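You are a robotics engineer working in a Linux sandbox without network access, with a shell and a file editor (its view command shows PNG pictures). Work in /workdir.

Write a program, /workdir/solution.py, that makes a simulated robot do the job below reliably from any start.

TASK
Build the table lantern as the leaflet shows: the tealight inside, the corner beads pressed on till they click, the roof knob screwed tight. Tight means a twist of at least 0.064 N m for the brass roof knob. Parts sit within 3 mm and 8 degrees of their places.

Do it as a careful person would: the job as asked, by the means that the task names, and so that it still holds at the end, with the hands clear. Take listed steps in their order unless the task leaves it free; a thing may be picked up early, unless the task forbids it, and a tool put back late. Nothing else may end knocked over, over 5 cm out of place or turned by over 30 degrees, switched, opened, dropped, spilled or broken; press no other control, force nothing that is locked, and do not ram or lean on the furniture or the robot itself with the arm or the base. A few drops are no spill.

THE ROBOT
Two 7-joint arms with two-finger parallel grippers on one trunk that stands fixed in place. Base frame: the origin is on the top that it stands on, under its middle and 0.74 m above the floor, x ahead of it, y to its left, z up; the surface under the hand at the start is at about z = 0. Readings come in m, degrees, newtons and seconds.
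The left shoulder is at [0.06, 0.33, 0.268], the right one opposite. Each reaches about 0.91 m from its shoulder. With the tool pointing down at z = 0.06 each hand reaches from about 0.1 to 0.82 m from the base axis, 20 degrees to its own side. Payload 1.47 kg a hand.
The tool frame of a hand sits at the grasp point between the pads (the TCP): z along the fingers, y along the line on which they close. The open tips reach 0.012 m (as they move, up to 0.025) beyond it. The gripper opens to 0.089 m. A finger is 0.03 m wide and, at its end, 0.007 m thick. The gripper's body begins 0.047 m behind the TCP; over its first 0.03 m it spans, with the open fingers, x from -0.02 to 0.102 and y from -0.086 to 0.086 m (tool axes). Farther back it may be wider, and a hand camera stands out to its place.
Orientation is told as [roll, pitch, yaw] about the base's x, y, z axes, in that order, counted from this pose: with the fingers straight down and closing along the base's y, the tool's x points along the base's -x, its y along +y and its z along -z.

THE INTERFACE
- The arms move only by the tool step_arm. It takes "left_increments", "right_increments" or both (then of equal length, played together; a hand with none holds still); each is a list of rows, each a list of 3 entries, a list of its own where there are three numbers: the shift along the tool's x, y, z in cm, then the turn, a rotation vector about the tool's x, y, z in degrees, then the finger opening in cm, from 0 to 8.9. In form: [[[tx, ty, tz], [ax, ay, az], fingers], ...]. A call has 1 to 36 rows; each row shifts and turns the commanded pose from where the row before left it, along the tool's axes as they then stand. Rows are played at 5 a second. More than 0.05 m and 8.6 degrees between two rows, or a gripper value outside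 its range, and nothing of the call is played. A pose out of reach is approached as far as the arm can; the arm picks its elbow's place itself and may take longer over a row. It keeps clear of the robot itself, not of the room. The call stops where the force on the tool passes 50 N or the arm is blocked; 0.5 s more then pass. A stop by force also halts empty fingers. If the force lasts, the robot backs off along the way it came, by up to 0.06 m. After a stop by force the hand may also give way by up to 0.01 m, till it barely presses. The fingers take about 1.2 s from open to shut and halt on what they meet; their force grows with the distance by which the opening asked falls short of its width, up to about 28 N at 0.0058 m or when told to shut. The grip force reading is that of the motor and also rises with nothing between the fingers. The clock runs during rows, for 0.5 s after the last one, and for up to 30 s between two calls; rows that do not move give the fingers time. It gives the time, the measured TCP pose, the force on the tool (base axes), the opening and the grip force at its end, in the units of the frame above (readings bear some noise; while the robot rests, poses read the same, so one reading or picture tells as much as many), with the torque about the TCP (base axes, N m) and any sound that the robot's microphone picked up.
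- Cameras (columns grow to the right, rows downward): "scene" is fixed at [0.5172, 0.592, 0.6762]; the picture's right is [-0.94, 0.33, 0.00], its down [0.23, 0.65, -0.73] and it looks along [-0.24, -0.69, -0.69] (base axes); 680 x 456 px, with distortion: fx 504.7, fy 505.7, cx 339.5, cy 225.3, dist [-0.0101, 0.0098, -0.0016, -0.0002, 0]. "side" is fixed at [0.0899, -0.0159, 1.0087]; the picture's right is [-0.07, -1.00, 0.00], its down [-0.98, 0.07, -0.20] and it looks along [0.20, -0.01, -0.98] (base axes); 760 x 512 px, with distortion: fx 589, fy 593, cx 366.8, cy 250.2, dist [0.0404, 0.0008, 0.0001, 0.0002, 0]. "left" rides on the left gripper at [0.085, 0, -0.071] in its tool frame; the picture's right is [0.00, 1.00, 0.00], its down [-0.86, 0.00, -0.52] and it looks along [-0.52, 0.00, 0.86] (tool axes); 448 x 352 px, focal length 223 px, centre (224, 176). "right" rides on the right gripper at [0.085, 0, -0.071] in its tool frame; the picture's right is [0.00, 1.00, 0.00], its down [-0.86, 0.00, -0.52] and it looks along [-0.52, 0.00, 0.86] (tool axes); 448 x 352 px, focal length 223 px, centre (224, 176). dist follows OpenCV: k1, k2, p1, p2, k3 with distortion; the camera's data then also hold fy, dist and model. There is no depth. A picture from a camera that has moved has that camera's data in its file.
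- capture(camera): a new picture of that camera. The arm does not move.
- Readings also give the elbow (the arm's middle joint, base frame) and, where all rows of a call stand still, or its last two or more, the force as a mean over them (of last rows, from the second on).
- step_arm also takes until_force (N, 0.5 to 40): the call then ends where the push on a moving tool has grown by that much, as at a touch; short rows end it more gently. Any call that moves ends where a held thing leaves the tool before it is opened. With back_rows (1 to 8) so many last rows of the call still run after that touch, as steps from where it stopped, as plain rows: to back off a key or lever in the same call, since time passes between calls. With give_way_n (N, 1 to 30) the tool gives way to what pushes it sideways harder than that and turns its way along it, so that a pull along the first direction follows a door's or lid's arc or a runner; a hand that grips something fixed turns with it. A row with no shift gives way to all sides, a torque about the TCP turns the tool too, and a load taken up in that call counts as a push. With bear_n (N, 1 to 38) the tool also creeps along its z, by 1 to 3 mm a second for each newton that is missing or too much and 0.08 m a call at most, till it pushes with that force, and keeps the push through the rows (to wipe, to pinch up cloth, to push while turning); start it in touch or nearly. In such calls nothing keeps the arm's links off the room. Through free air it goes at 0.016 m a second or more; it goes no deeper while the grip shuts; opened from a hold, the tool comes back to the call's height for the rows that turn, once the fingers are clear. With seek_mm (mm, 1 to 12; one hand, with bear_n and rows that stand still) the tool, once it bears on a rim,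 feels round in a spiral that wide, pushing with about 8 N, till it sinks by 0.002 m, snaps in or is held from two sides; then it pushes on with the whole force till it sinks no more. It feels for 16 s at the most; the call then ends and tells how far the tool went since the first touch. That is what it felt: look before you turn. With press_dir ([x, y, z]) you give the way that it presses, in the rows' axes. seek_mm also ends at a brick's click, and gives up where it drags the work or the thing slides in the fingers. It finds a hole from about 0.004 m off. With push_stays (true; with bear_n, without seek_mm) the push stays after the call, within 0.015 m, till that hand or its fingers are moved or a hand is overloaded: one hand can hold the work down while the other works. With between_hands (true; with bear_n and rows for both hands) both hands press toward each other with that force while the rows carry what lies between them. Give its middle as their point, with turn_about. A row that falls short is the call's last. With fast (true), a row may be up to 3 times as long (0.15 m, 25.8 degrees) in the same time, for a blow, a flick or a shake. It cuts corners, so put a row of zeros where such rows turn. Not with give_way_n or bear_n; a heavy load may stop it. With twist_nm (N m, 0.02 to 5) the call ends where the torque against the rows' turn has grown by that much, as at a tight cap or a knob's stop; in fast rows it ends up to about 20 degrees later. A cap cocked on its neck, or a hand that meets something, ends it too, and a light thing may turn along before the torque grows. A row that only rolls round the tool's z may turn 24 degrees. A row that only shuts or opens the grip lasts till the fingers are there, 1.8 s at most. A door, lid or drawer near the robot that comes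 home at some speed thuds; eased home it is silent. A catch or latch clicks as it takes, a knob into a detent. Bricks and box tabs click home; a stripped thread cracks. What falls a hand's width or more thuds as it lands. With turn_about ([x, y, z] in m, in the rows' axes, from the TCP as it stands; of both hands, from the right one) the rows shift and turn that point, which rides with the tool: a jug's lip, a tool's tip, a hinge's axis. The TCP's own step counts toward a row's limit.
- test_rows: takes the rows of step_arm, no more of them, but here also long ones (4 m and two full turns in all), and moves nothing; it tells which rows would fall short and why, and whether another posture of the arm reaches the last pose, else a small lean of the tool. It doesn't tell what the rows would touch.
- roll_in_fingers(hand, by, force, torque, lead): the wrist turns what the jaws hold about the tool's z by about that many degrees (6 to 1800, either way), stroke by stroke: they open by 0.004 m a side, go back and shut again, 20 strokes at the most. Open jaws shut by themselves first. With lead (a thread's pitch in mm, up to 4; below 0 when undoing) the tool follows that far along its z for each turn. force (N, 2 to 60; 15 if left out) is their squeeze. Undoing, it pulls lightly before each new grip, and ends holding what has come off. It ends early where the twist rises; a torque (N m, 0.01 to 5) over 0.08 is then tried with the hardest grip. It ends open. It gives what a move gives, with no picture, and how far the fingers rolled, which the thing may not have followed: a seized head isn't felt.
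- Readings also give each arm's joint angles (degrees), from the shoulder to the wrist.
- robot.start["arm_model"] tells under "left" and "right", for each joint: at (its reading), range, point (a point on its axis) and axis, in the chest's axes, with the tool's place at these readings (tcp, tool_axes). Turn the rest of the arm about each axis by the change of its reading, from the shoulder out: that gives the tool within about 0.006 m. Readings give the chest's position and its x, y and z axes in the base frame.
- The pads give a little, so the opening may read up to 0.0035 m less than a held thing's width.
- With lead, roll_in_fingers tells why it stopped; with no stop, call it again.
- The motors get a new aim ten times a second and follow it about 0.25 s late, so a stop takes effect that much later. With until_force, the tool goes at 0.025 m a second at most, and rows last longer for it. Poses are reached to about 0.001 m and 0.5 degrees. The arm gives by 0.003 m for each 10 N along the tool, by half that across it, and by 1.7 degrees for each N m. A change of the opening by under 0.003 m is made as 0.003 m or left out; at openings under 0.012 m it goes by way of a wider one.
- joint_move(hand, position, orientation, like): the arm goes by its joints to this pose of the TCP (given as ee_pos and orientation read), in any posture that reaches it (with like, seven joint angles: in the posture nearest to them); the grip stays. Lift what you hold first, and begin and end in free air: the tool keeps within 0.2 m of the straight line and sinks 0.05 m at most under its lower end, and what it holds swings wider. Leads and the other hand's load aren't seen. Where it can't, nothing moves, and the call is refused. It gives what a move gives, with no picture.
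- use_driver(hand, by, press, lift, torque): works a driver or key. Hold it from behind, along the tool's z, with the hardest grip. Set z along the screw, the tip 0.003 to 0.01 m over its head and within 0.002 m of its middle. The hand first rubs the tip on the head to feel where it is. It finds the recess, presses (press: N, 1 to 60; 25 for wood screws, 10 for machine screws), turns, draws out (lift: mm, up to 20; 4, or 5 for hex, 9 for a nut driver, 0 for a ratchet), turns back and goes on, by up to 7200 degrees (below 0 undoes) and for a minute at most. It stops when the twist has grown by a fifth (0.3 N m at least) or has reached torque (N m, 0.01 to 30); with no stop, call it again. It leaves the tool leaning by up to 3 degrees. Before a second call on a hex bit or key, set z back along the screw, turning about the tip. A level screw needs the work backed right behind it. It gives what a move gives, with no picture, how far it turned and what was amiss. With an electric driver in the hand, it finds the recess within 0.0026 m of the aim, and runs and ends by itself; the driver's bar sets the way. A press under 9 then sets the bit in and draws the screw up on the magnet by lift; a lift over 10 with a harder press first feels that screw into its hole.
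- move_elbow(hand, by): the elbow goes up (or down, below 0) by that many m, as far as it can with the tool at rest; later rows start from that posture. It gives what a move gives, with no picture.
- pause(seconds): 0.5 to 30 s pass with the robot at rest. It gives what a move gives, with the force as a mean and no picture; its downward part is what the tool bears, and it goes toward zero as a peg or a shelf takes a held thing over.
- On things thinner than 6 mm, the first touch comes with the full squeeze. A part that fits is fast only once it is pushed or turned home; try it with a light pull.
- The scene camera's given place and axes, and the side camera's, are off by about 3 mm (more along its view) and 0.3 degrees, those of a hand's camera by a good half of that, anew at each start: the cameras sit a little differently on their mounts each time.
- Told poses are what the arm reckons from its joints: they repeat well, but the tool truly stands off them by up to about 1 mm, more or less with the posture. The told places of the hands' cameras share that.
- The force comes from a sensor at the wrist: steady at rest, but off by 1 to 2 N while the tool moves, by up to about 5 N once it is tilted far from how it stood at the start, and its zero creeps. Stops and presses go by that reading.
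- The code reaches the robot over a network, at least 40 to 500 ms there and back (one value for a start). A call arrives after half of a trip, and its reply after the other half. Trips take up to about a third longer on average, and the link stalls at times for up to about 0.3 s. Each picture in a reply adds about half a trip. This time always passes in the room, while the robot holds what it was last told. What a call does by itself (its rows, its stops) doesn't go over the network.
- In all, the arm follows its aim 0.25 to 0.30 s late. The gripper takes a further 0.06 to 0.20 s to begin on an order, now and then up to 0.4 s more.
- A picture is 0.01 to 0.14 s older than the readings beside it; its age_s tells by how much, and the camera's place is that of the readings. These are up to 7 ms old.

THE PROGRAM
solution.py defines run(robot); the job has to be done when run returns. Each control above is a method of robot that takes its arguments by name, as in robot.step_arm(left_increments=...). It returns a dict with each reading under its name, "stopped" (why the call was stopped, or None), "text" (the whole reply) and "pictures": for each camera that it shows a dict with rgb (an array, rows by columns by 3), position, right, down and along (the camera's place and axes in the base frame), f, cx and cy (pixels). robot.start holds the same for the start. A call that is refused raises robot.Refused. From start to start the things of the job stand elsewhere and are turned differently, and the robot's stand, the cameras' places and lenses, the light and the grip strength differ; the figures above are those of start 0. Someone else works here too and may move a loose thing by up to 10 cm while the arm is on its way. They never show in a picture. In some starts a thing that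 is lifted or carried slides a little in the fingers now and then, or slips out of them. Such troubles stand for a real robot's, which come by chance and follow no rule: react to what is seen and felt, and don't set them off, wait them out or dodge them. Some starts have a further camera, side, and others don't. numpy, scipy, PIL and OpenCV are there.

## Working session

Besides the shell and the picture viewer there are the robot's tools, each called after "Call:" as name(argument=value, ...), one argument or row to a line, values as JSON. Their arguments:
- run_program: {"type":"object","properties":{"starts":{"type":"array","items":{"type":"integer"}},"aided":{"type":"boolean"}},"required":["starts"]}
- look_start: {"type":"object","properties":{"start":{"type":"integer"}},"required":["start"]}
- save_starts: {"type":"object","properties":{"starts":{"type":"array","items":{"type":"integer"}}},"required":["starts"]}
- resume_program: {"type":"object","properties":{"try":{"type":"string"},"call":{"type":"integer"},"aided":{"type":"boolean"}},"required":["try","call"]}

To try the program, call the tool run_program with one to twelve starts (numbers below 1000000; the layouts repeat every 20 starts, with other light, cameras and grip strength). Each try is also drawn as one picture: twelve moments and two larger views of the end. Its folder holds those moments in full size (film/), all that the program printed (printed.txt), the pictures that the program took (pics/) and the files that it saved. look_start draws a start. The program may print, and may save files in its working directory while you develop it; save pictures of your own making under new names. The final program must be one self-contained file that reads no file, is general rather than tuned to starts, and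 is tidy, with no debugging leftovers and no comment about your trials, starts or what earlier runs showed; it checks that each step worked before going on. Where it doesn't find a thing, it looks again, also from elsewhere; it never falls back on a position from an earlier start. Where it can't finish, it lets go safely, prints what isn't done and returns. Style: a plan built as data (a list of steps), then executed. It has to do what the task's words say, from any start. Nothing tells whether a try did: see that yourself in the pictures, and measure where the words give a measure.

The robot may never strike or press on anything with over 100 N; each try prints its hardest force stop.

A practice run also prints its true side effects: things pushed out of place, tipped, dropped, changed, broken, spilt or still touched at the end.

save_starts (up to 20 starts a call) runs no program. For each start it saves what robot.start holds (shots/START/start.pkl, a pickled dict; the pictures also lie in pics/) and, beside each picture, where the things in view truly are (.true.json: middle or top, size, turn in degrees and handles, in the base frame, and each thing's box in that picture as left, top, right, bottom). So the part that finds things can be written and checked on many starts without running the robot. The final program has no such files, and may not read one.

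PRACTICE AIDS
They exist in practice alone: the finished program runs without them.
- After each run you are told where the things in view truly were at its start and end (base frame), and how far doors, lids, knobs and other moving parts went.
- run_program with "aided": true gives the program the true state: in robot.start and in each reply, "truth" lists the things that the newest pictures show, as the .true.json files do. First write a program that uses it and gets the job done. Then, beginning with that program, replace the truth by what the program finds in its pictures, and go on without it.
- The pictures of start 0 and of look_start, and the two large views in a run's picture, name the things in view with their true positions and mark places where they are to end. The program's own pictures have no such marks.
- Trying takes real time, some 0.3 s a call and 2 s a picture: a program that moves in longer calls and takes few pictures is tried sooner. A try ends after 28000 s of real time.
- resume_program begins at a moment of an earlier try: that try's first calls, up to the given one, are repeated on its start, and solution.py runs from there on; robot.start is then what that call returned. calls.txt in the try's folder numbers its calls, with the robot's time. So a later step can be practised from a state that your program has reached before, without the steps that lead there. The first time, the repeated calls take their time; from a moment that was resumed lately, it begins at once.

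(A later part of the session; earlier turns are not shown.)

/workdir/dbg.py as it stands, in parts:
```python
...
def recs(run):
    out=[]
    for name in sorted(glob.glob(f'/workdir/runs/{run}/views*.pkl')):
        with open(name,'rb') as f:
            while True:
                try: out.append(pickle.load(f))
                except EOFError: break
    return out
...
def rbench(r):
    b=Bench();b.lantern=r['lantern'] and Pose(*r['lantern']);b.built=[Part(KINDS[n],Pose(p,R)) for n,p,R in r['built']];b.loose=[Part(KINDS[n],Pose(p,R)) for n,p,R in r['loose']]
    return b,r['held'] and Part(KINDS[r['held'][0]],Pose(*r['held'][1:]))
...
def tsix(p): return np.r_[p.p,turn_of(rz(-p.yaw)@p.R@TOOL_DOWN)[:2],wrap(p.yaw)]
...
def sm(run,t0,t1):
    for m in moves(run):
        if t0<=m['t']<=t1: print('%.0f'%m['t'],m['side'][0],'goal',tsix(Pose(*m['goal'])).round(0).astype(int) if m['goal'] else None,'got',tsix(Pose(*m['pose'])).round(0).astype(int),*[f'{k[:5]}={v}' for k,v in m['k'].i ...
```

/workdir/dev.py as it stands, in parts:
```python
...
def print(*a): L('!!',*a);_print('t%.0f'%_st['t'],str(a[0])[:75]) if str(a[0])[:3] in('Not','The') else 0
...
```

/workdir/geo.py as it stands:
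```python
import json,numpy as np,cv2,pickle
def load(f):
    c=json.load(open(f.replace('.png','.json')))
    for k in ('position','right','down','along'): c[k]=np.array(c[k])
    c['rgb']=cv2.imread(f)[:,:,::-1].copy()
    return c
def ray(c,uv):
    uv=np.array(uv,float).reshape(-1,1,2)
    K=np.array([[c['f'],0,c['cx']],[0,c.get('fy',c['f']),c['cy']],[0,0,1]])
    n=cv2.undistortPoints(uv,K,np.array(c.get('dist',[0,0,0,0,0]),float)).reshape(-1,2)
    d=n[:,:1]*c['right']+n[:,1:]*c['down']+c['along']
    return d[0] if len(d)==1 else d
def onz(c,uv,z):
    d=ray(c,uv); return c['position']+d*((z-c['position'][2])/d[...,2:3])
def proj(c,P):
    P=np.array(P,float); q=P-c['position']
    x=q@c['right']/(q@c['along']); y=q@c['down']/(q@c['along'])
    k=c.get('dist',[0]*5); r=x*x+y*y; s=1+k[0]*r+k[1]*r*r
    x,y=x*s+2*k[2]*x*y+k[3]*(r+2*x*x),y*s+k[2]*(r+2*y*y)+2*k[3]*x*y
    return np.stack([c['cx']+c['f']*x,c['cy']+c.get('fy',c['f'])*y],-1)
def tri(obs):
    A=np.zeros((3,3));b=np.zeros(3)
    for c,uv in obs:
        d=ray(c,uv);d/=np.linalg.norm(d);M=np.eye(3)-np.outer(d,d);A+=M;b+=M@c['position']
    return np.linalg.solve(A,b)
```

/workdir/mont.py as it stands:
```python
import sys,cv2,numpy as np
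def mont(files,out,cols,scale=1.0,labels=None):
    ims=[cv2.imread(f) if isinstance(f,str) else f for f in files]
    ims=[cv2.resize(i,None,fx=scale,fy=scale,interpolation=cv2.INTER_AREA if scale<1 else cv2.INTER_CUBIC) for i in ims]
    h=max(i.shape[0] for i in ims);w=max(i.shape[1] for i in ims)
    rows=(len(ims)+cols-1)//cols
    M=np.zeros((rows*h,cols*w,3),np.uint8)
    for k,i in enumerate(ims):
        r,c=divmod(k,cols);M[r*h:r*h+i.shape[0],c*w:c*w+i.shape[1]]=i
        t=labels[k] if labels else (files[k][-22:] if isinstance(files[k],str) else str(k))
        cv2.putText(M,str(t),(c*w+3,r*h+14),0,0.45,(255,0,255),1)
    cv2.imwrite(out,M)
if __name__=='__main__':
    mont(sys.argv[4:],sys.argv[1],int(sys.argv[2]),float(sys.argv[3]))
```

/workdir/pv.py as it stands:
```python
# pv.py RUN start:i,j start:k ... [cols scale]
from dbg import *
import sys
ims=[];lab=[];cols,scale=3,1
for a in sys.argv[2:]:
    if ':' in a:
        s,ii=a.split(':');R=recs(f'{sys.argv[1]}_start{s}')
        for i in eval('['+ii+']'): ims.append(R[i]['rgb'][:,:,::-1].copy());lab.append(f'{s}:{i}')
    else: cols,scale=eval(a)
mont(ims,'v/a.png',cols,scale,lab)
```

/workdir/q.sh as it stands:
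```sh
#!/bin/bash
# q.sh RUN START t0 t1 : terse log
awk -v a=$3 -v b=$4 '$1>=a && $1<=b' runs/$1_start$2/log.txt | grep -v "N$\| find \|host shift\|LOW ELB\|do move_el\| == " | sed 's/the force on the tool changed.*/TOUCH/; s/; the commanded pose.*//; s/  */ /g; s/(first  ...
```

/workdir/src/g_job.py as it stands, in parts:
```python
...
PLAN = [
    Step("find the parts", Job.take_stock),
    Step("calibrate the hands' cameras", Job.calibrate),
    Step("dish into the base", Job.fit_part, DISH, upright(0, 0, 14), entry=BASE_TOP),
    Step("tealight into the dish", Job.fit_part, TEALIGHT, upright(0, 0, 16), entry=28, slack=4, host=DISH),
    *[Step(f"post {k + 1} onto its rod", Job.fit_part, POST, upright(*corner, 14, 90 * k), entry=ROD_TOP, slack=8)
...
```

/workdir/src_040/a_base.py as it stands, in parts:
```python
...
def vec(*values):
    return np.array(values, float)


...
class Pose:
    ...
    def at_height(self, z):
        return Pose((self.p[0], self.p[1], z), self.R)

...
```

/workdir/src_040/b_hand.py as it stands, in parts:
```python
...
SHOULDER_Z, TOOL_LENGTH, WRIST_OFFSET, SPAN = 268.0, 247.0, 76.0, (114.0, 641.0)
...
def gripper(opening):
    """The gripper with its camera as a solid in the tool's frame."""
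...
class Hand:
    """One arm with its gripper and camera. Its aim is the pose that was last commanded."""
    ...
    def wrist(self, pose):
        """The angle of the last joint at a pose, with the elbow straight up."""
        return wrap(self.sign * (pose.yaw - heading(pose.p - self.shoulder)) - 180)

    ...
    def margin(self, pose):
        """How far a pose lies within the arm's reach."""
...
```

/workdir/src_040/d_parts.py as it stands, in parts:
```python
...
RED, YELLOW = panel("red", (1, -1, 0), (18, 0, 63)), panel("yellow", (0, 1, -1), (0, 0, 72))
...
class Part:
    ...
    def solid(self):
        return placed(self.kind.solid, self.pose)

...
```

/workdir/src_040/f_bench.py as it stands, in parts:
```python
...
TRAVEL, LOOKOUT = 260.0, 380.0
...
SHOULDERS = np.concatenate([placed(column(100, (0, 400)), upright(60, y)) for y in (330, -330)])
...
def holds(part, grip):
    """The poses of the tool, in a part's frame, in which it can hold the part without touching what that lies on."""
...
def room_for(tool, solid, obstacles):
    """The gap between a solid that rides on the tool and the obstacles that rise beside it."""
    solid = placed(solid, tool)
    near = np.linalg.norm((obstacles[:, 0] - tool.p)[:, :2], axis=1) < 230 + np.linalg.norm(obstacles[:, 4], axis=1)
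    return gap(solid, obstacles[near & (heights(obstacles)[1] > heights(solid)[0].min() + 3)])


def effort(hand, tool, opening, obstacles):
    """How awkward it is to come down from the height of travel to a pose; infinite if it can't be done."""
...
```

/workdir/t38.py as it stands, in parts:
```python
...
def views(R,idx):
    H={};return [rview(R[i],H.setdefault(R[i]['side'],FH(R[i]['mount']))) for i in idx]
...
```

Call:
run_program(
  starts=[72,73,74,75,76,77,78,79,80,81,82,84],
)

```text
start 72: the program ran to its end; ended at 1285 s after 588 calls; force stops 0; side effects: none; picture: runs/040_start72/film.png
truly, at the start (base frame, m): lantern base middle [0.218, 0.018, 0.066], turned -149.0 degrees; brass tealight dish middle [-0.009, -0.184, 0.007], turned 161.0 degrees; tealight middle [0.049, -0.103, 0.009], turned 165.0 degrees; grooved post middle [0.332, 0.318, 0.062], turned 92.0 degrees; grooved post middle [0.334, 0.264, 0.062], turned -178.0 degrees; grooved post middle [0.337, 0.21, 0.062], turned 92.0 degrees; grooved post middle [0.339, 0.156, 0.062], turned -178.0 degrees; red window panel middle [0.396, -0.185, 0.052], turned -88.0 degrees; yellow window panel middle [0.32, -0.304, 0.052], turned -88.0 degrees; green window panel middle [0.4, -0.301, 0.052], turned -88.0 degrees; blue window panel middle [0.316, -0.188, 0.052], turned -88.0 degrees; square frame middle [0.217, 0.21, 0.019], turned -90.0 degrees; copper roof middle [0.223, -0.364, 0.029], turned 178.0 degrees; white corner bead middle [0.125, 0.158, 0.008], turned 134.0 degrees; white corner bead middle [0.391, 0.018, 0.008], turned -75.0 degrees; white corner bead middle [0.387, -0.028, 0.008], turned -124.0 degrees
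truly, at the end (base frame, m): lantern base middle [0.22, 0.018, 0.066], turned -150.0 degrees; brass tealight dish middle [0.22, 0.018, 0.021], turned 76.0 degrees; tealight middle [0.221, 0.018, 0.026], turned 135.0 degrees; grooved post middle [0.289, -0.001, 0.064], turned 120.0 degrees; grooved post middle [0.201, -0.051, 0.064], turned 29.0 degrees; grooved post middle [0.152, 0.036, 0.064], turned -60.0 degrees; grooved post middle [0.239, 0.086, 0.064], turned -149.0 degrees; red window panel middle [0.177, -0.007, 0.066], turned -60.0 degrees; yellow window panel middle [0.245, -0.026, 0.066], turned -150.0 degrees; green window panel middle [0.263, 0.043, 0.066], turned -60.0 degrees; blue window panel middle [0.196, 0.061, 0.066], turned -150.0 degrees; square frame middle [0.22, 0.017, 0.119], turned -60.0 degrees; copper roof middle [0.22, 0.017, 0.145], turned -61.0 degrees; white corner bead middle [0.288, -0.001, 0.131], turned -173.0 degrees; white corner bead middle [0.202, -0.051, 0.131], turned -45.0 degrees; white corner bead middle [0.152, 0.036, 0.131], turned -97.0 degrees
t1284 The lantern is built.

start 73: the program ran to its end; ended at 1186 s after 551 calls; force stops 0; side effects: none; picture: runs/040_start73/film.png
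truly, at the start (base frame, m): lantern base middle [0.301, -0.034, 0.066], turned -93.0 degrees; brass tealight dish middle [0.012, -0.094, 0.007], turned -77.0 degrees; tealight middle [0.164, -0.167, 0.009], turned -133.0 degrees; grooved post middle [0.431, 0.261, 0.062], turned 79.0 degrees; grooved post middle [0.42, 0.208, 0.062], turned 169.0 degrees; grooved post middle [0.41, 0.155, 0.062], turned 79.0 degrees; grooved post middle [0.399, 0.102, 0.062], turned 169.0 degrees; red window panel middle [0.445, -0.207, 0.052], turned -90.0 degrees; yellow window panel middle [0.365, -0.323, 0.052], turned -90.0 degrees; green window panel middle [0.444, -0.323, 0.052], turned -90.0 degrees; blue window panel middle [0.365, -0.207, 0.052], turned -90.0 degrees; square frame middle [0.193, 0.165, 0.019], turned -104.0 degrees; copper roof middle [0.188, -0.336, 0.029], turned -179.0 degrees; white corner bead middle [0.405, -0.082, 0.008], turned 45.0 degrees; white corner bead middle [0.274, -0.202, 0.008], turned -33.0 degrees; white corner bead middle [0.409, -0.021, 0.008], turned 112.0 degrees
truly, at the end (base frame, m): lantern base middle [0.273, -0.039, 0.066], turned -93.0 degrees; brass tealight dish middle [0.274, -0.038, 0.021], turned -139.0 degrees; tealight middle [0.273, -0.038, 0.026], turned 133.0 degrees; grooved post middle [0.321, -0.091, 0.064], turned 87.0 degrees; grooved post middle [0.221, -0.087, 0.064], turned -3.0 degrees; grooved post middle [0.326, 0.009, 0.064], turned 177.0 degrees; grooved post middle [0.225, 0.013, 0.064], turned -93.0 degrees; red window panel middle [0.223, -0.037, 0.066], turned 88.0 degrees; yellow window panel middle [0.272, -0.089, 0.066], turned 177.0 degrees; green window panel middle [0.323, -0.041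, 0.066], turned -92.0 degrees; blue window panel middle [0.275, 0.011, 0.066], turned -3.0 degrees; square frame middle [0.274, -0.039, 0.119], turned -93.0 degrees; copper roof middle [0.274, -0.039, 0.145], turned -93.0 degrees; white corner bead middle [0.221, -0.087, 0.131], turned 72.0 degrees; white corner bead middle [0.326, 0.009, 0.131], turned -66.0 degrees; white corner bead middle [0.321, -0.091, 0.131], turned 110.0 degrees
t1186 The lantern is built.

start 74: the program ran to its end; ended at 1040 s after 536 calls; force stops 0; side effects: none; picture: runs/040_start74/film.png
truly, at the start (base frame, m): lantern base middle [0.322, 0.018, 0.066], turned 169.0 degrees; brass tealight dish middle [0.347, -0.249, 0.007], turned 179.0 degrees; tealight middle [0.558, -0.256, 0.009], turned -2.0 degrees; grooved post middle [0.495, 0.227, 0.062], turned 90.0 degrees; grooved post middle [0.494, 0.173, 0.062], turned 180.0 degrees; grooved post middle [0.494, 0.119, 0.062], turned 90.0 degrees; grooved post middle [0.494, 0.065, 0.062], turned 180.0 degrees; red window panel middle [0.494, -0.157, 0.052], turned -90.0 degrees; yellow window panel middle [0.414, -0.273, 0.052], turned -90.0 degrees; green window panel middle [0.494, -0.273, 0.052], turned -90.0 degrees; blue window panel middle [0.414, -0.157, 0.052], turned -90.0 degrees; square frame middle [0.359, 0.253, 0.019], turned -114.0 degrees; copper roof middle [0.205, -0.353, 0.029], turned 165.0 degrees; white corner bead middle [0.325, -0.137, 0.008], turned 8.0 degrees; white corner bead middle [0.362, -0.168, 0.008], turned 37.0 degrees; white corner bead middle [0.484, -0.041, 0.008], turned 126.0 degrees
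truly, at the end (base frame, m): lantern base middle [0.326, 0.021, 0.066], turned 167.0 degrees; brass tealight dish middle [0.326, 0.021, 0.021], turned -103.0 degrees; tealight middle [0.326, 0.021, 0.026], turned 75.0 degrees; grooved post middle [0.386, 0.059, 0.064], turned 167.0 degrees; grooved post middle [0.288, 0.081, 0.064], turned -102.0 degrees; grooved post middle [0.364, -0.039, 0.064], turned 76.0 degrees; grooved post middle [0.266, -0.017, 0.064], turned -12.0 degrees; red window panel middle [0.277, 0.032, 0.066], turned -103.0 degrees; yellow window panel middle [0.315, -0.028, 0.066], turned -13.0 degrees; green window panel middle [0.375, 0.011, 0.066], turned -103.0 degrees; blue window panel middle [0.337, 0.07, 0.066], turned -13.0 degrees; square frame middle [0.326, 0.021, 0.119], turned -103.0 degrees; copper roof middle [0.326, 0.021, 0.145], turned 167.0 degrees; white corner bead middle [0.386, 0.059, 0.131], turned 12.0 degrees; white corner bead middle [0.288, 0.081, 0.131], turned 99.0 degrees; white corner bead middle [0.364, -0.039, 0.131], turned 144.0 degrees
t1040 The lantern is built.

start 75: the program ran to its end; ended at 1222 s after 643 calls; force stops 0; side effects: none; picture: runs/040_start75/film.png
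truly, at the start (base frame, m): lantern base middle [0.337, -0.031, 0.066], turned -95.0 degrees; brass tealight dish middle [0.214, -0.08, 0.007], turned -120.0 degrees; tealight middle [0.27, -0.192, 0.009], turned -52.0 degrees; grooved post middle [0.434, 0.247, 0.062], turned 105.0 degrees; grooved post middle [0.448, 0.195, 0.062], turned -165.0 degrees; grooved post middle [0.463, 0.143, 0.062], turned 105.0 degrees; grooved post middle [0.477, 0.091, 0.062], turned -165.0 degrees; red window panel middle [0.48, -0.183, 0.052], turned -89.0 degrees; yellow window panel middle [0.403, -0.301, 0.052], turned -89.0 degrees; green window panel middle [0.482, -0.299, 0.052], turned -89.0 degrees; blue window panel middle [0.4, -0.185, 0.052], turned -89.0 degrees; square frame middle [0.317, 0.16, 0.019], turned -90.0 degrees; copper roof middle [0.259, -0.293, 0.029], turned 174.0 degrees; white corner bead middle [0.188, 0.162, 0.008], turned 132.0 degrees; white corner bead middle [0.439, -0.053, 0.008], turned -169.0 degrees; white corner bead middle [0.158, -0.207, 0.008], turned -98.0 degrees
truly, at the end (base frame, m): lantern base middle [0.288, -0.026, 0.066], turned -96.0 degrees; brass tealight dish middle [0.288, -0.025, 0.021], turned -96.0 degrees; tealight middle [0.288, -0.025, 0.026], turned -28.0 degrees; grooved post middle [0.233, -0.071, 0.064], turned -6.0 degrees; grooved post middle [0.243, 0.029, 0.064], turned -96.0 degrees; grooved post middle [0.343, 0.019, 0.064], turned 174.0 degrees; grooved post middle [0.333, -0.081, 0.064], turned 84.0 degrees; red window panel middle [0.238, -0.02, 0.066], turned 84.0 degrees; yellow window panel middle [0.283, -0.075, 0.066], turned 174.0 degrees; green window panel middle [0.338, -0.031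, 0.066], turned -96.0 degrees; blue window panel middle [0.293, 0.024, 0.066], turned -6.0 degrees; square frame middle [0.288, -0.025, 0.119], turned -96.0 degrees; copper roof middle [0.289, -0.025, 0.145], turned -96.0 degrees; white corner bead middle [0.343, 0.019, 0.131], turned 161.0 degrees; white corner bead middle [0.333, -0.08, 0.131], turned -180.0 degrees; white corner bead middle [0.244, 0.029, 0.131], turned -75.0 degrees
t1222 The lantern is built.

start 76: the program ran to its end; ended at 1124 s after 533 calls; force stops 0; side effects: none; picture: runs/040_start76/film.png
truly, at the start (base frame, m): lantern base middle [0.364, -0.286, 0.066], turned -87.0 degrees; brass tealight dish middle [0.275, -0.527, 0.007], turned 155.0 degrees; tealight middle [0.292, -0.434, 0.009], turned 33.0 degrees; grooved post middle [0.445, 0.015, 0.062], turned 108.0 degrees; grooved post middle [0.462, -0.036, 0.062], turned -162.0 degrees; grooved post middle [0.478, -0.087, 0.062], turned 108.0 degrees; grooved post middle [0.495, -0.139, 0.062], turned -162.0 degrees; red window panel middle [0.473, -0.506, 0.052], turned -91.0 degrees; yellow window panel middle [0.392, -0.622, 0.052], turned -91.0 degrees; green window panel middle [0.472, -0.622, 0.052], turned -91.0 degrees; blue window panel middle [0.393, -0.506, 0.052], turned -91.0 degrees; square frame middle [0.245, -0.09, 0.019], turned -88.0 degrees; copper roof middle [0.07, -0.521, 0.029], turned -47.0 degrees; white corner bead middle [0.366, -0.171, 0.008], turned -50.0 degrees; white corner bead middle [0.222, -0.418, 0.008], turned 132.0 degrees; white corner bead middle [0.259, -0.37, 0.008], turned 88.0 degrees
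truly, at the end (base frame, m): lantern base middle [0.368, -0.28, 0.066], turned -93.0 degrees; brass tealight dish middle [0.368, -0.28, 0.021], turned -177.0 degrees; tealight middle [0.368, -0.28, 0.026], turned 90.0 degrees; grooved post middle [0.315, -0.327, 0.064], turned -4.0 degrees; grooved post middle [0.32, -0.227, 0.064], turned -92.0 degrees; grooved post middle [0.42, -0.232, 0.064], turned 177.0 degrees; grooved post middle [0.415, -0.333, 0.064], turned 87.0 degrees; red window panel middle [0.318, -0.277, 0.066], turned -93.0 degrees; yellow window panel middle [0.366, -0.33, 0.066], turned -3.0 degrees; green window panel middle [0.418, -0.283, 0.066], turned -93.0 degrees; blue window panel middle [0.37, -0.23, 0.066], turned -3.0 degrees; square frame middle [0.368, -0.28, 0.119], turned 176.0 degrees; copper roof middle [0.368, -0.28, 0.145], turned 85.0 degrees; white corner bead middle [0.315, -0.327, 0.131], turned -114.0 degrees; white corner bead middle [0.42, -0.233, 0.131], turned 125.0 degrees; white corner bead middle [0.321, -0.227, 0.131], turned 85.0 degrees
t1124 The lantern is built.

start 77: the program ran to its end; ended at 729 s after 436 calls; force stops 0; side effects: none; picture: runs/040_start77/film.png
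truly, at the start (base frame, m): lantern base middle [0.338, 0.03, 0.066], turned 96.0 degrees; brass tealight dish middle [0.224, -0.222, 0.007], turned 160.0 degrees; tealight middle [0.17, 0.016, 0.009], turned -110.0 degrees; grooved post middle [0.471, 0.292, 0.062], turned 91.0 degrees; grooved post middle [0.471, 0.238, 0.062], turned -179.0 degrees; grooved post middle [0.472, 0.184, 0.062], turned 91.0 degrees; grooved post middle [0.472, 0.13, 0.062], turned -179.0 degrees; red window panel middle [0.494, -0.157, 0.052], turned -90.0 degrees; yellow window panel middle [0.414, -0.273, 0.052], turned -90.0 degrees; green window panel middle [0.494, -0.273, 0.052], turned -90.0 degrees; blue window panel middle [0.414, -0.157, 0.052], turned -90.0 degrees; square frame middle [0.266, 0.229, 0.019], turned -81.0 degrees; copper roof middle [0.242, -0.354, 0.029], turned 95.0 degrees; white corner bead middle [0.473, -0.014, 0.008], turned -39.0 degrees; white corner bead middle [0.375, 0.315, 0.008], turned 96.0 degrees; white corner bead middle [0.185, -0.041, 0.008], turned 167.0 degrees
truly, at the end (base frame, m): lantern base middle [0.34, 0.03, 0.066], turned 96.0 degrees; brass tealight dish middle [0.34, 0.031, 0.021], turned 169.0 degrees; tealight middle [0.34, 0.031, 0.026], turned -164.0 degrees; grooved post middle [0.285, 0.074, 0.064], turned -85.0 degrees; grooved post middle [0.296, -0.025, 0.064], turned 7.0 degrees; grooved post middle [0.396, -0.014, 0.064], turned 96.0 degrees; grooved post middle [0.384, 0.086, 0.064], turned -175.0 degrees; red window panel middle [0.291, 0.025, 0.066], turned 97.0 degrees; yellow window panel middle [0.346, -0.019, 0.066], turned 6.0 degrees; green window panel middle [0.39, 0.035, 0.066], turned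 -83.0 degrees; blue window panel middle [0.334, 0.08, 0.066], turned 7.0 degrees; square frame middle [0.379, 0.093, 0.077], turned -95.0 degrees; copper roof middle [0.242, -0.354, 0.029], turned 95.0 degrees; white corner bead middle [0.473, -0.014, 0.008], turned -39.0 degrees; white corner bead middle [0.375, 0.315, 0.008], turned 96.0 degrees; white corner bead middle [0.185, -0.041, 0.008], turned 167.0 degrees
t716 Not done: frame onto the rods; bead 1 pressed on till it clicks; bead 2 pre

start 78: the program ran to its end; ended at 1118 s after 532 calls; force stops 0; side effects: none; picture: runs/040_start78/film.png
truly, at the start (base frame, m): lantern base middle [0.269, 0.016, 0.066], turned 93.0 degrees; brass tealight dish middle [0.099, -0.048, 0.007], turned -36.0 degrees; tealight middle [0.263, -0.169, 0.009], turned -148.0 degrees; grooved post middle [0.475, 0.32, 0.062], turned 78.0 degrees; grooved post middle [0.464, 0.267, 0.062], turned 168.0 degrees; grooved post middle [0.453, 0.214, 0.062], turned 78.0 degrees; grooved post middle [0.442, 0.162, 0.062], turned 168.0 degrees; red window panel middle [0.465, -0.173, 0.052], turned -85.0 degrees; yellow window panel middle [0.396, -0.296, 0.052], turned -85.0 degrees; green window panel middle [0.475, -0.288, 0.052], turned -85.0 degrees; blue window panel middle [0.385, -0.18, 0.052], turned -85.0 degrees; square frame middle [0.293, 0.206, 0.019], turned -78.0 degrees; copper roof middle [0.279, -0.336, 0.029], turned 35.0 degrees; white corner bead middle [0.474, 0.057, 0.008], turned 148.0 degrees; white corner bead middle [0.244, -0.101, 0.008], turned -172.0 degrees; white corner bead middle [0.598, -0.258, 0.008], turned 20.0 degrees
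truly, at the end (base frame, m): lantern base middle [0.275, 0.016, 0.066], turned 93.0 degrees; brass tealight dish middle [0.275, 0.015, 0.021], turned -59.0 degrees; tealight middle [0.275, 0.015, 0.026], turned -176.0 degrees; grooved post middle [0.323, 0.068, 0.064], turned -177.0 degrees; grooved post middle [0.223, 0.063, 0.064], turned -86.0 degrees; grooved post middle [0.228, -0.037, 0.064], turned 3.0 degrees; grooved post middle [0.328, -0.032, 0.064], turned 93.0 degrees; red window panel middle [0.225, 0.013, 0.066], turned -87.0 degrees; yellow window panel middle [0.278, -0.035, 0.066], turned 3.0 degrees; green window panel middle [0.325, 0.018, 0.066], turned -87.0 degrees; blue window panel middle [0.273, 0.066, 0.066], turned 3.0 degrees; square frame middle [0.275, 0.016, 0.119], turned -87.0 degrees; copper roof middle [0.275, 0.016, 0.145], turned 92.0 degrees; white corner bead middle [0.228, -0.037, 0.131], turned -180.0 degrees; white corner bead middle [0.328, -0.032, 0.131], turned -107.0 degrees; white corner bead middle [0.223, 0.063, 0.131], turned 57.0 degrees
t1118 The lantern is built.

start 79: the program ran to its end; ended at 1142 s after 546 calls; force stops 0; side effects: none; picture: runs/040_start79/film.png
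truly, at the start (base frame, m): lantern base middle [0.335, 0.005, 0.066], turned -174.0 degrees; brass tealight dish middle [0.152, -0.101, 0.007], turned 120.0 degrees; tealight middle [0.344, -0.182, 0.009], turned 112.0 degrees; grooved post middle [0.464, 0.265, 0.062], turned 89.0 degrees; grooved post middle [0.463, 0.211, 0.062], turned 179.0 degrees; grooved post middle [0.462, 0.157, 0.062], turned 89.0 degrees; grooved post middle [0.461, 0.103, 0.062], turned 179.0 degrees; red window panel middle [0.494, -0.157, 0.052], turned -90.0 degrees; yellow window panel middle [0.414, -0.273, 0.052], turned -90.0 degrees; green window panel middle [0.494, -0.273, 0.052], turned -90.0 degrees; blue window panel middle [0.414, -0.157, 0.052], turned -90.0 degrees; square frame middle [0.238, 0.232, 0.019], turned -119.0 degrees; copper roof middle [0.197, -0.216, 0.029], turned -143.0 degrees; white corner bead middle [0.182, 0.108, 0.008], turned 89.0 degrees; white corner bead middle [0.397, 0.135, 0.008], turned -86.0 degrees; white corner bead middle [0.355, -0.326, 0.008], turned -41.0 degrees
truly, at the end (base frame, m): lantern base middle [0.339, 0.004, 0.066], turned -174.0 degrees; tealight middle [0.339, 0.003, 0.026], turned 119.0 degrees; grooved post middle [0.383, 0.059, 0.064], turned -173.0 degrees; grooved post middle [0.283, 0.048, 0.064], turned -84.0 degrees; grooved post middle [0.295, -0.051, 0.064], turned 5.0 degrees; grooved post middle [0.395, -0.04, 0.064], turned 96.0 degrees; red window panel middle [0.289, -0.002, 0.066], turned 97.0 degrees; yellow window panel middle [0.345, -0.045, 0.066], turned -174.0 degrees; green window panel middle [0.389, 0.01, 0.066], turned -83.0 degrees; blue window panel middle [0.333, 0.053, 0.066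], turned 6.0 degrees; square frame middle [0.339, 0.004, 0.119], turned -174.0 degrees; copper roof middle [0.339, 0.004, 0.145], turned -84.0 degrees; white corner bead middle [0.383, 0.059, 0.131], turned 71.0 degrees; white corner bead middle [0.394, -0.04, 0.131], turned -137.0 degrees; white corner bead middle [0.284, 0.048, 0.131], turned 15.0 degrees; white corner bead middle [0.295, -0.051, 0.131], turned 148.0 degrees
t1142 The lantern is built.

start 80: the program ran to its end; ended at 1061 s after 599 calls; force stops 0; side effects: none; picture: runs/040_start80/film.png
truly, at the start (base frame, m): lantern base middle [0.319, 0.032, 0.066], turned -86.0 degrees; brass tealight dish middle [0.204, -0.095, 0.007], turned -164.0 degrees; tealight middle [0.352, -0.096, 0.009], turned 9.0 degrees; grooved post middle [0.478, 0.272, 0.062], turned 95.0 degrees; grooved post middle [0.483, 0.219, 0.062], turned -175.0 degrees; grooved post middle [0.487, 0.165, 0.062], turned 95.0 degrees; grooved post middle [0.492, 0.111, 0.062], turned -175.0 degrees; red window panel middle [0.494, -0.157, 0.052], turned -90.0 degrees; yellow window panel middle [0.414, -0.273, 0.052], turned -90.0 degrees; green window panel middle [0.494, -0.273, 0.052], turned -90.0 degrees; blue window panel middle [0.414, -0.157, 0.052], turned -90.0 degrees; square frame middle [0.31, 0.222, 0.019], turned -84.0 degrees; copper roof middle [0.226, -0.233, 0.029], turned 30.0 degrees; white corner bead middle [0.499, 0.033, 0.008], turned 75.0 degrees; white corner bead middle [0.447, -0.049, 0.008], turned -39.0 degrees; white corner bead middle [0.189, 0.039, 0.008], turned 111.0 degrees
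truly, at the end (base frame, m): lantern base middle [0.321, 0.029, 0.066], turned -86.0 degrees; brass tealight dish middle [0.321, 0.028, 0.021], turned -161.0 degrees; tealight middle [0.321, 0.028, 0.026], turned 74.0 degrees; grooved post middle [0.367, 0.083, 0.064], turned -176.0 degrees; grooved post middle [0.267, 0.075, 0.064], turned -85.0 degrees; grooved post middle [0.275, -0.025, 0.064], turned 2.0 degrees; grooved post middle [0.375, -0.017, 0.064], turned 94.0 degrees; red window panel middle [0.271, 0.025, 0.066], turned 94.0 degrees; yellow window panel middle [0.325, -0.021, 0.066], turned -176.0 degrees; green window panel middle [0.371, 0.033, 0.066], turned -86.0 degrees; blue window panel middle [0.317, 0.079, 0.066], turned 4.0 degrees; square frame middle [0.321, 0.029, 0.119], turned -86.0 degrees; copper roof middle [0.226, -0.233, 0.029], turned 30.0 degrees; white corner bead middle [0.267, 0.075, 0.131], turned 115.0 degrees; white corner bead middle [0.367, 0.083, 0.131], turned 28.0 degrees; white corner bead middle [0.27, 0.178, 0.012], turned 86.0 degrees
t1043 Not done: bead 4 pressed on till it clicks; roof onto the frame; knob screw

start 81: the program ran to its end; ended at 987 s after 538 calls; force stops 0; side effects: none; picture: runs/040_start81/film.png
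truly, at the start (base frame, m): lantern base middle [0.331, 0.036, 0.066], turned -100.0 degrees; brass tealight dish middle [0.316, -0.155, 0.007], turned 72.0 degrees; tealight middle [0.089, -0.012, 0.009], turned 70.0 degrees; grooved post middle [0.474, 0.263, 0.062], turned 89.0 degrees; grooved post middle [0.474, 0.209, 0.062], turned 179.0 degrees; grooved post middle [0.473, 0.155, 0.062], turned 89.0 degrees; grooved post middle [0.473, 0.101, 0.062], turned 179.0 degrees; red window panel middle [0.494, -0.157, 0.052], turned -90.0 degrees; yellow window panel middle [0.414, -0.273, 0.052], turned -90.0 degrees; green window panel middle [0.494, -0.273, 0.052], turned -90.0 degrees; blue window panel middle [0.414, -0.157, 0.052], turned -90.0 degrees; square frame middle [0.296, 0.237, 0.019], turned -83.0 degrees; copper roof middle [0.255, -0.255, 0.029], turned 9.0 degrees; white corner bead middle [0.403, 0.203, 0.008], turned 38.0 degrees; white corner bead middle [0.272, -0.073, 0.008], turned -171.0 degrees; white corner bead middle [0.346, -0.097, 0.008], turned 172.0 degrees
truly, at the end (base frame, m): lantern base middle [0.332, 0.036, 0.066], turned -103.0 degrees; brass tealight dish middle [0.333, 0.036, 0.021], turned 91.0 degrees; tealight middle [0.332, 0.037, 0.026], turned 57.0 degrees; grooved post middle [0.393, 0.074, 0.064], turned 167.0 degrees; grooved post middle [0.295, 0.097, 0.064], turned -103.0 degrees; grooved post middle [0.272, -0.001, 0.064], turned -14.0 degrees; grooved post middle [0.369, -0.024, 0.064], turned 76.0 degrees; red window panel middle [0.284, 0.048, 0.066], turned -103.0 degrees; yellow window panel middle [0.321, -0.012, 0.066], turned -13.0 degrees; green window panel middle [0.381, 0.025, 0.066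], turned -103.0 degrees; blue window panel middle [0.343, 0.085, 0.066], turned -13.0 degrees; square frame middle [0.332, 0.036, 0.119], turned -104.0 degrees; copper roof middle [0.332, 0.036, 0.145], turned 76.0 degrees; white corner bead middle [0.392, 0.073, 0.131], turned 23.0 degrees; white corner bead middle [0.272, -0.001, 0.131], turned -124.0 degrees; white corner bead middle [0.295, 0.096, 0.131], turned -138.0 degrees
t987 The lantern is built.

start 82: the program ran to its end; ended at 1349 s after 585 calls; force stops 0; side effects: none; picture: runs/040_start82/film.png
truly, at the start (base frame, m): lantern base middle [0.344, -0.007, 0.066], turned -6.0 degrees; brass tealight dish middle [0.105, -0.195, 0.007], turned 109.0 degrees; tealight middle [0.337, -0.367, 0.009], turned -35.0 degrees; grooved post middle [0.479, 0.246, 0.062], turned 86.0 degrees; grooved post middle [0.475, 0.192, 0.062], turned 176.0 degrees; grooved post middle [0.472, 0.138, 0.062], turned 86.0 degrees; grooved post middle [0.468, 0.084, 0.062], turned 176.0 degrees; red window panel middle [0.494, -0.157, 0.052], turned -90.0 degrees; yellow window panel middle [0.414, -0.273, 0.052], turned -90.0 degrees; green window panel middle [0.494, -0.273, 0.052], turned -90.0 degrees; blue window panel middle [0.414, -0.157, 0.052], turned -90.0 degrees; square frame middle [0.207, 0.2, 0.019], turned -67.0 degrees; copper roof middle [0.629, -0.289, 0.029], turned -92.0 degrees; white corner bead middle [0.569, 0.34, 0.008], turned -61.0 degrees; white corner bead middle [0.481, -0.056, 0.008], turned -101.0 degrees; white corner bead middle [0.242, -0.131, 0.008], turned -113.0 degrees
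truly, at the end (base frame, m): lantern base middle [0.349, -0.005, 0.066], turned -6.0 degrees; grooved post middle [0.404, 0.04, 0.064], turned 174.0 degrees; grooved post middle [0.304, 0.051, 0.064], turned -96.0 degrees; grooved post middle [0.293, -0.049, 0.064], turned -7.0 degrees; grooved post middle [0.393, -0.06, 0.064], turned 84.0 degrees; red window panel middle [0.299, 0.001, 0.066], turned -96.0 degrees; yellow window panel middle [0.343, -0.055, 0.066], turned -6.0 degrees; green window panel middle [0.398, -0.01, 0.066], turned -96.0 degrees; blue window panel middle [0.354, 0.046, 0.066], turned -6.0 degrees; square frame middle [0.349, -0.004, 0.119], turned -96.0 degrees; copper roof middle [0.349, -0.004, 0.145], turned -97.0 degrees; white corner bead middle [0.293, -0.049, 0.131], turned -118.0 degrees; white corner bead middle [0.304, 0.051, 0.131], turned -76.0 degrees; white corner bead middle [0.404, 0.04, 0.131], turned -72.0 degrees; white corner bead middle [0.393, -0.06, 0.131], turned -73.0 degrees; brass roof knob middle [0.349, -0.004, 0.176], turned 119.0 degrees
t1349 The lantern is built.

start 84: the program ran to its end; ended at 702 s after 356 calls; force stops 0; side effects: none; picture: runs/040_start84/film.png
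truly, at the start (base frame, m): lantern base middle [0.253, -0.306, 0.066], turned 95.0 degrees; brass tealight dish middle [0.446, -0.616, 0.007], turned -101.0 degrees; tealight middle [0.251, -0.502, 0.009], turned -35.0 degrees; grooved post middle [0.469, -0.004, 0.062], turned 92.0 degrees; grooved post middle [0.471, -0.057, 0.062], turned -178.0 degrees; grooved post middle [0.473, -0.111, 0.062], turned 92.0 degrees; grooved post middle [0.475, -0.165, 0.062], turned -178.0 degrees; red window panel middle [0.494, -0.397, 0.052], turned -88.0 degrees; yellow window panel middle [0.419, -0.516, 0.052], turned -88.0 degrees; green window panel middle [0.498, -0.513, 0.052], turned -88.0 degrees; blue window panel middle [0.414, -0.4, 0.052], turned -88.0 degrees; square frame middle [0.294, -0.053, 0.019], turned -103.0 degrees; copper roof middle [0.138, -0.507, 0.029], turned 83.0 degrees; white corner bead middle [0.431, -0.242, 0.008], turned -151.0 degrees; white corner bead middle [0.36, -0.469, 0.008], turned 142.0 degrees; white corner bead middle [0.387, -0.269, 0.008], turned -5.0 degrees
truly, at the end (base frame, m): lantern base middle [0.255, -0.304, 0.066], turned 93.0 degrees; brass tealight dish middle [0.255, -0.304, 0.021], turned -12.0 degrees; tealight middle [0.255, -0.304, 0.026], turned -2.0 degrees; grooved post middle [0.302, -0.251, 0.064], turned -176.0 degrees; grooved post middle [0.202, -0.257, 0.064], turned -85.0 degrees; grooved post middle [0.208, -0.356, 0.064], turned 3.0 degrees; grooved post middle [0.308, -0.351, 0.064], turned 93.0 degrees; red window panel middle [0.494, -0.397, 0.052], turned -88.0 degrees; yellow window panel middle [0.259, -0.353, 0.066], turned 3.0 degrees; green window panel middle [0.304, -0.301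, 0.066], turned -86.0 degrees; blue window panel middle [0.252, -0.254, 0.066], turned 3.0 degrees; square frame middle [0.294, -0.053, 0.019], turned -103.0 degrees; copper roof middle [0.138, -0.507, 0.029], turned 83.0 degrees; white corner bead middle [0.431, -0.242, 0.008], turned -151.0 degrees; white corner bead middle [0.36, -0.469, 0.008], turned 142.0 degrees; white corner bead middle [0.387, -0.269, 0.008], turned -5.0 degrees
t688 Not done: red panel between its posts; frame onto the rods; bead 1 pressed
```

```bash
cd /workdir; cat > tb.sh <<'EOF'
#!/bin/bash
# tb.sh RUN : troubles per start
for d in runs/$1_start*; do echo -n "${d#runs/*_start}: "; grep '!!' $d/log.txt | grep -v "built\|Not done" | sed 's/ *\([0-9]*\) !! \([a-z]* [a-z0-9]\)[^:]*: /\1 \2: /; s/stopped in row.*asked.*/TOUCH/; s/the //g; s/is not where it was/gone/; s/has left fingers/SLIP/' | cut -c1-50 | head -${2:-9} | tr '\n' ';'; echo; done
EOF
chmod +x tb.sh; ./tb.sh 040; ./q.sh 040 84 505 560 140
```

```text
72: 212 dish i: dish gone;
73: 814 bead 4: bead is out of reach;
74: 
75: 844 bead 4: bead is out of reach;
76: 824 roof o: roof gone;
77: 576 frame o: frame SLIP;716 frame o: frame is nowhere to be seen;
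78: 143 dish i: dish gone;
79: 
80: 539 frame o: frame SLIP;634 bead 1: bead SLIP;850 bead 4: TOUCH;876 bead 4: TOUCH;904 bead 4: TOUCH;931 bead 4: TOUCH;961 bead 4: TOUCH;988 bead 4: TOUCH;1017 bead 4: TOUCH;
81: 
82: 764 bead 1: bead gone;
84: 640 red p: red panel is out of reach;688 red p: moving lantern does not bring it within;
 509 lower -0.4 off [0.57 -0.07] F [0.0 -0.1 0.7] ) stop
#44  514 seat [0.92] 
 514 choose r blue panel c[416.8 -397.6 51.5] lean 0 z[0. 0. 1.] y[-1. -0.04 0. ]  tilt 0/0 w3)
#45  523 part blue panel [-2.24 -0.27 0.23] s0.70  
#46  530 part blue panel [0.3 0.9 -0.29] s0.91  
#47  544 held [-0. -0.15 -0.23 0.09 0.25 -0.27] s0.75  
 544 lantern [254.06 -304. -0.75 0.13 -0.06 3.93] s0.94  
 553 lower 0.7 off [0.78 -0.07] F [0.3 0.0 0.4] ) stop
#48  557 seat [1.] 
 557 choose r green panel c[500.4 -508.8 51.5] lean 0 z[0. 0. 1.] y[-1. -0. 0.]  tilt 0/0 w3)
```

```bash
cd /workdir && awk '$1>=598 && $1<=690' runs/040_start84/log.txt | cut -c1-150 | head -30; grep barred runs/040_start84/log.txt | head; cat > t48.py <<'EOF'
from t38 import *
R=recs('040_start84');r=[r for r in R if r['t']>641][0]
b,_=rbench(r);b.views=views(R,range(5))
class RB: start=None
def hand(side):
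    h=Hand.__new__(Hand);h.side=side;h.sign=1 if side=='left' else -1;h.shoulder=vec(60,330*h.sign,SHOULDER_Z);h.barred=[];h.joints=[0]*7;return h
H=[hand('right'),hand('left')]
if __name__=='__main__':
  st=[s for s in PLAN if s.kind is RED][0];part=[p for p in b.loose if p.kind is RED][0]
  print([(p.kind.name,p.pose.p.round()) for p in b.loose])
  seat=Part(RED,b.lantern@st.seat);print(seat.pose.p)
  for hold in holds(seat,RED.grip):
    t=seat.pose@hold;ob=b.solid(part)
    print(tsix(t).round(),[(h.side[0],'%.0f m%.0f/%.0f w%.0f'%(effort(h,t,30,ob),h.margin(t),h.margin(t.at_height(TRAVEL)),h.wrist(t))) for h in H],'room %.1f %.1f'%(room_for(t,gripper(30),ob),room_for(t,gripper(30),SHOULDERS)))
EOF
python t48.py
```

```text
  599   look 52 r [ 304. -301.  159.] yaw 94 tilt 0 q7 110/93 elb 501 w 19.9
  599     seat [1.] 
  599 == yellow panel between its posts
  599     choose ('r', 'yellow panel c[ 420.7 -514.2   51.5] lean 0 z[0. 0. 1.] y[-1.   -0.04  0.  ] ', 'tilt 0/0 w3') cpu 0.1
  607   look 53 r [ 420. -514.  199.] yaw 92 tilt 0 q7 78/61 elb 551 w 30.0
  607     part yellow panel [-0.95  0.05 -0.15] share 1.00 (first 0.32) 
  614   look 54 r [ 421. -515.   99.] yaw 92 tilt 0 q7 60/61 elb 561 w 30.0
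  614     part yellow panel [-1.2  -0.24 -0.36] share 0.93 (first 0.14) 
  627   look 55 r [ 256. -354.  231.] yaw -177 tilt 0 q7 25/-10 elb 400 w 2.8
  627     held [-0.73 -0.24 -0.2   0.06 -0.05 -0.13] share 0.86 (first 0.30) 
  627     lantern [ 254.07 -303.43   -0.44    0.08    0.04    3.61] share 0.95 (first 0.95)  
  627     host shift [-0.04 -0.1   0.  ] 0.9401709401709402
  636     lower 0.6 off [1.01 0.11] F [0.5, 0.1, 0.9] () stop
  640   look 56 r [ 256. -353.  158.] yaw -177 tilt 0 q7 25/-10 elb 391 w 19.9
  640     seat [0.92] 
  640 == red panel between its posts
  640     choose FAIL cpu 0.0
  640 !! red panel between its posts: the red panel is out of reach
  654   look 57 r [320. -20. 380.] yaw -90 tilt 0 q7 -31/-40 elb 561 w 88.8
  660   look 58 r [ 320. -250.  381.] yaw -90 tilt 0 q7 -39/-73 elb 484 w 88.8
  666   look 59 r [ 320. -480.  380.] yaw -90 tilt 0 q7 -65/-120 elb 410 w 88.8
  673     do move_elbow [ 140.5 -640.9  380.4] w 88.8
  683   look 60 l [319. 130. 380.] yaw 90 tilt 0 q7 -70/-52 elb 537 w 88.8
  688   look 61 l [ 320. -100.  379.] yaw 90 tilt 0 q7 -24/-31 elb 551 w 88.8
  688     room [ 254.07 -303.43   -0.44    0.08    0.04    3.61] -> [ 254.07 -303.43   -0.44    0.08    0.04    3.61] FAIL
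  688 !! red panel between its posts: moving the lantern does not bring it within reach
  688 !! Not done: red panel between its posts; frame onto the rods; bead 1 pressed on till it clicks; bead 2 pressed on till it clicks; bead 3 presse
[('leaflet', array([ 544., -274.,    0.])), ('post rack', array([473., -81.,   0.])), ('frame', array([293., -52.,  14.])), ('roof', array([ 138., -502.,    0.])), ('red panel', array([ 495., -393.,    4.])), ('knob', array([ 149., -606.,    0.])), ('bead', array([ 388., -267.,    0.])), ('bead', array([ 360., -468.,    0.])), ('bead', array([ 432., -241.,    0.])), ('bead', array([ 293., -421.,    0.]))]
[ 204.18 -306.6    17.59]
[ 204. -307.  113.    0.   -0.   94.] [('r', 'inf m-26/-26 w96'), ('l', 'inf m56/16 w-9')] room 15.5 -26.2
[ 204. -307.  113.   -0.    0.  -86.] [('r', 'inf m-26/-26 w-84'), ('l', 'inf m56/16 w171')] room 15.5 -26.2
[ 204. -303.  115.    0.  -10.   94.] [('r', 'inf m-25/-25 w97'), ('l', 'inf m15/-24 w-9')] room 15.5 -26.1
[ 204. -310.  115.   -0.  -10.  -86.] [('r', 'inf m-20/-20 w-86'), ('l', 'inf m96/57 w171')] room 15.5 -28.9
[ 204. -308.  117.    0.  -20.   94.] [('r', 'inf m-16/-16 w95'), ('l', 'inf m-34/-70 w-9')] room 15.5 -25.4
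[ 204. -306.  117.   -0.  -20.  -86.] [('r', 'inf m-4/-4 w-84'), ('l', 'inf m140/105 w171')] room 15.5 -29.6
[ 205. -312.  118.    0.  -30.   94.] [('r', 'inf m-0/-0 w93'), ('l', 'inf m-81/-114 w-9')] room 12.1 -24.7
[ 204. -301.  118.   -0.  -30.  -86.] [('r', 'inf m16/16 w-82'), ('l', 'inf m180/151 w171')] room 12.1 -28.7
[ 204. -308.  116.    0.   15.   94.] [('r', 'inf m-13/-13 w95'), ('l', 'inf m119/82 w-9')] room 15.5 -29.6
[ 204. -305.  116.   -0.   15.  -86.] [('r', 'inf m-22/-22 w-84'), ('l', 'inf m-9/-48 w171')] room 15.5 -25.7
[ 204. -301.  118.    0.   30.   94.] [('r', 'inf m16/16 w98'), ('l', 'inf m180/151 w-9')] room 12.1 -28.7
[ 205. -312.  118.   -0.   30.  -86.] [('r', 'inf m-0/-0 w-87'), ('l', 'inf m-81/-114 w171')] room 12.1 -24.7
[ 204. -297.  118.    0.   40.   94.] [('r', 'inf m39/39 w99'), ('l', 'inf m212/192 w-9')] room 7.0 -21.5
[ 205. -316.  118.   -0.   40.  -86.] [('r', 'inf m19/19 w-88'), ('l', 'inf m-125/-154 w171')] room 7.0 -24.9
```

```bash
cd /workdir && ./q.sh 040 77 555 720 150; ./q.sh 040 80 615 700 150;  ./q.sh 040 80 820 935 150; python -c "
from dbg import *
sm('040_start77',568,577);sm('040_start80',627,635)"
```

```text
#57  562 part frame [0.45 1.36 0.15] s1.00  
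#58  568 part frame [-0.08 0. -0.08] s1.00  
 576 text stopped in row 6 right hand): the held thing left the tool
 576 !! the frame has left the fingers
#59 #60  590 locate 2 frame c[387.1 87.4 78.7] lean 67 z[0.18 0.9 0.39] y[-0.09 0.41 -0.91] s0.35 
#61 #62 #63 #64  615 locate 4 None s0.32 
#65 #66 #67 #68 #69  646 locate 5 None s0.27 
#70 #71 #72 #73 #74  683 locate 5 None s0.33 
#75 #76 #77 #78 #79  716 locate 5 None s0.33 
 716 !! the frame is nowhere to be seen
 716 !! frame onto the rods; bead 1 pressed on till it clicks; bead 2 pressed on till it clicks; bead 3 pressed on till it clicks; bead 4 pressed on t
#73  620 part bead [0.2 3.23 0. ] s1.00  
#74  626 part bead [-0.55 0.31 0. ] s0.89  
 634 text heard: thud | stopped in row 8 right hand): the held thing left the tool
 634 !! the bead has left the fingers
#75 #76  648 locate 2 bead c[267.3 173.2 17.4] lean 0 z[0. 0. 1.] y[0. 1. 0.] s1.00 
#77 #78 #79 #80  692 locate 4 bead c[266.8 173.1 13.9] lean 0 z[0. 0. 1.] y[0. 1. 0.] hole tilt 140 az -160 s0.90 
 692 choose r bead c[447. -49.2 7.5] lean 0 z[0. 0. 1.] y[-0. 1. 0.]  tilt 0/0 w16)
 829 bear 12 [275.7 -23.1 162.9] yaw -146.5 twist -0.02 [-0.2 -1.8 11.4]
 831 text heard: snap
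 831 bear 20 [275.6 -23.8 161.8] yaw -146.5 twist -0.02 [-1.2 -3.3 21.2]
 833 bear 1 [273.6 -27.1 162.3] yaw -146.5 twist -0.02 [0.1 0.8 3.0]
 834 choose r bead c[266.8 173.1 13.9] lean 0 z[0. 0. 1.] y[0. 1. 0.] hole tilt 140 az -160 tilt 0/0 w16)
#93  843 part bead [0.3 0. 0. ] s1.00  
 850 !! stopped in row 1 right hand): TOUCH
 860 choose r bead c[267.1 173.1 13.9] lean 0 z[0. 0. 1.] y[-0. 1. 0.] hole tilt 140 az -160 tilt 0/0 w16)
#94  869 part bead [-0.07 0.7 0. ] s1.00  
 876 !! stopped in row 1 right hand): TOUCH
 887 choose r bead c[267. 173.8 13.9] lean 0 z[0. 0. 1.] y[-0. 1. 0.] hole tilt 140 az -160 tilt 0/0 w16)
#95  897 part bead [-0.6 1.07 0. ] s1.00  
 904 !! stopped in row 1 right hand): TOUCH
 915 choose r bead c[266.4 174.9 13.9] lean 0 z[0. 0. 1.] y[-0. 1. 0.] hole tilt 140 az -160 tilt 0/0 w16)
#96  924 part bead [0.82 1.2 0. ] s0.89  
 931 !! stopped in row 1 right hand): TOUCH
568 r goal [318 237  40   0   0 -81] got [318 237  40   0   0 -81] until=4.0  F [-0.2, -0.8, -0.1] w 44 q7 -56
570 r goal None got [318 237  40   0   0 -81] grip=0  F [-0.3, -0.9, 0.0] w 24 q7 -56
572 r goal [318 237  65   0   0 -81] got [317 237  65   0   0 -81] until=20  F [-0.4, -0.9, -0.4] w 24 q7 -56
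573 r goal [318 237 180   0   0 -81] got [318 237 179   0   0 -81]  F [-0.6, -0.5, -0.5] w 24 q7 -52
574 r goal [318 237 180   0   0 -81] got [318 238 180   0   0 -81]  F [-0.2, -0.8, -0.5] w 24 q7 -52
576 r goal [392  36 180   0   0 -83] got [469  65 180   0   0 -88] STOP F [-0.6, -0.8, -0.2] w 0 q7 -68
628 r goal None got [196  36  29   0 -10 -30] grip=0  F [0.0, -0.1, 0.4] w 17 q7 -28
629 r goal [196  36  54   0 -10 -30] got [196  36  54   0 -10 -30] until=20  F [-0.4, -0.4, 0.0] w 17 q7 -30
630 r goal [196  36 183   0 -10 -30] got [196  36 183   0 -10 -30]  F [-0.4, -0.1, 0.1] w 17 q7 -38
632 r goal [196  36 183   0 -10 -30] got [196  36 183   0 -10 -30]  F [-0.2, 0.0, 0.1] w 17 q7 -38
634 r goal [369  74 183   0 -10 -87] got [333 139 181   0 -10 -79] STOP F [-0.6, -0.2, 0.2] w 0 q7 -54
```

```bash
cd /workdir && python pv.py 040 77:59,61,62,63,64 80:77,78,93 4,.95; grep -h "has left the fingers" runs/0{25,27,32,38,40}_*/log.txt | wc -l;  for f in runs/0{25,27,32,38,40}_*; do grep -H "left the fingers" $f/log.txt | sed 's/runs.//; s/.log.txt: */ /; s/!!.*: the//; s/has left.*//' ; done | tr '\n' ';'
```

```text
13
032_start52 643  frame ;032_start58 658  bead ;032_start68 102  dish ;032_start71 442  blue panel ;032_start71 799  frame ;038_start52 487  green panel ;038_start61 126  dish ;038_start64 182  post ;038_start70 996  roof ;038_start71 458  blue panel ;040_start77 576  frame ;040_start80 539  frame ;040_start80 634  bead ;
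```

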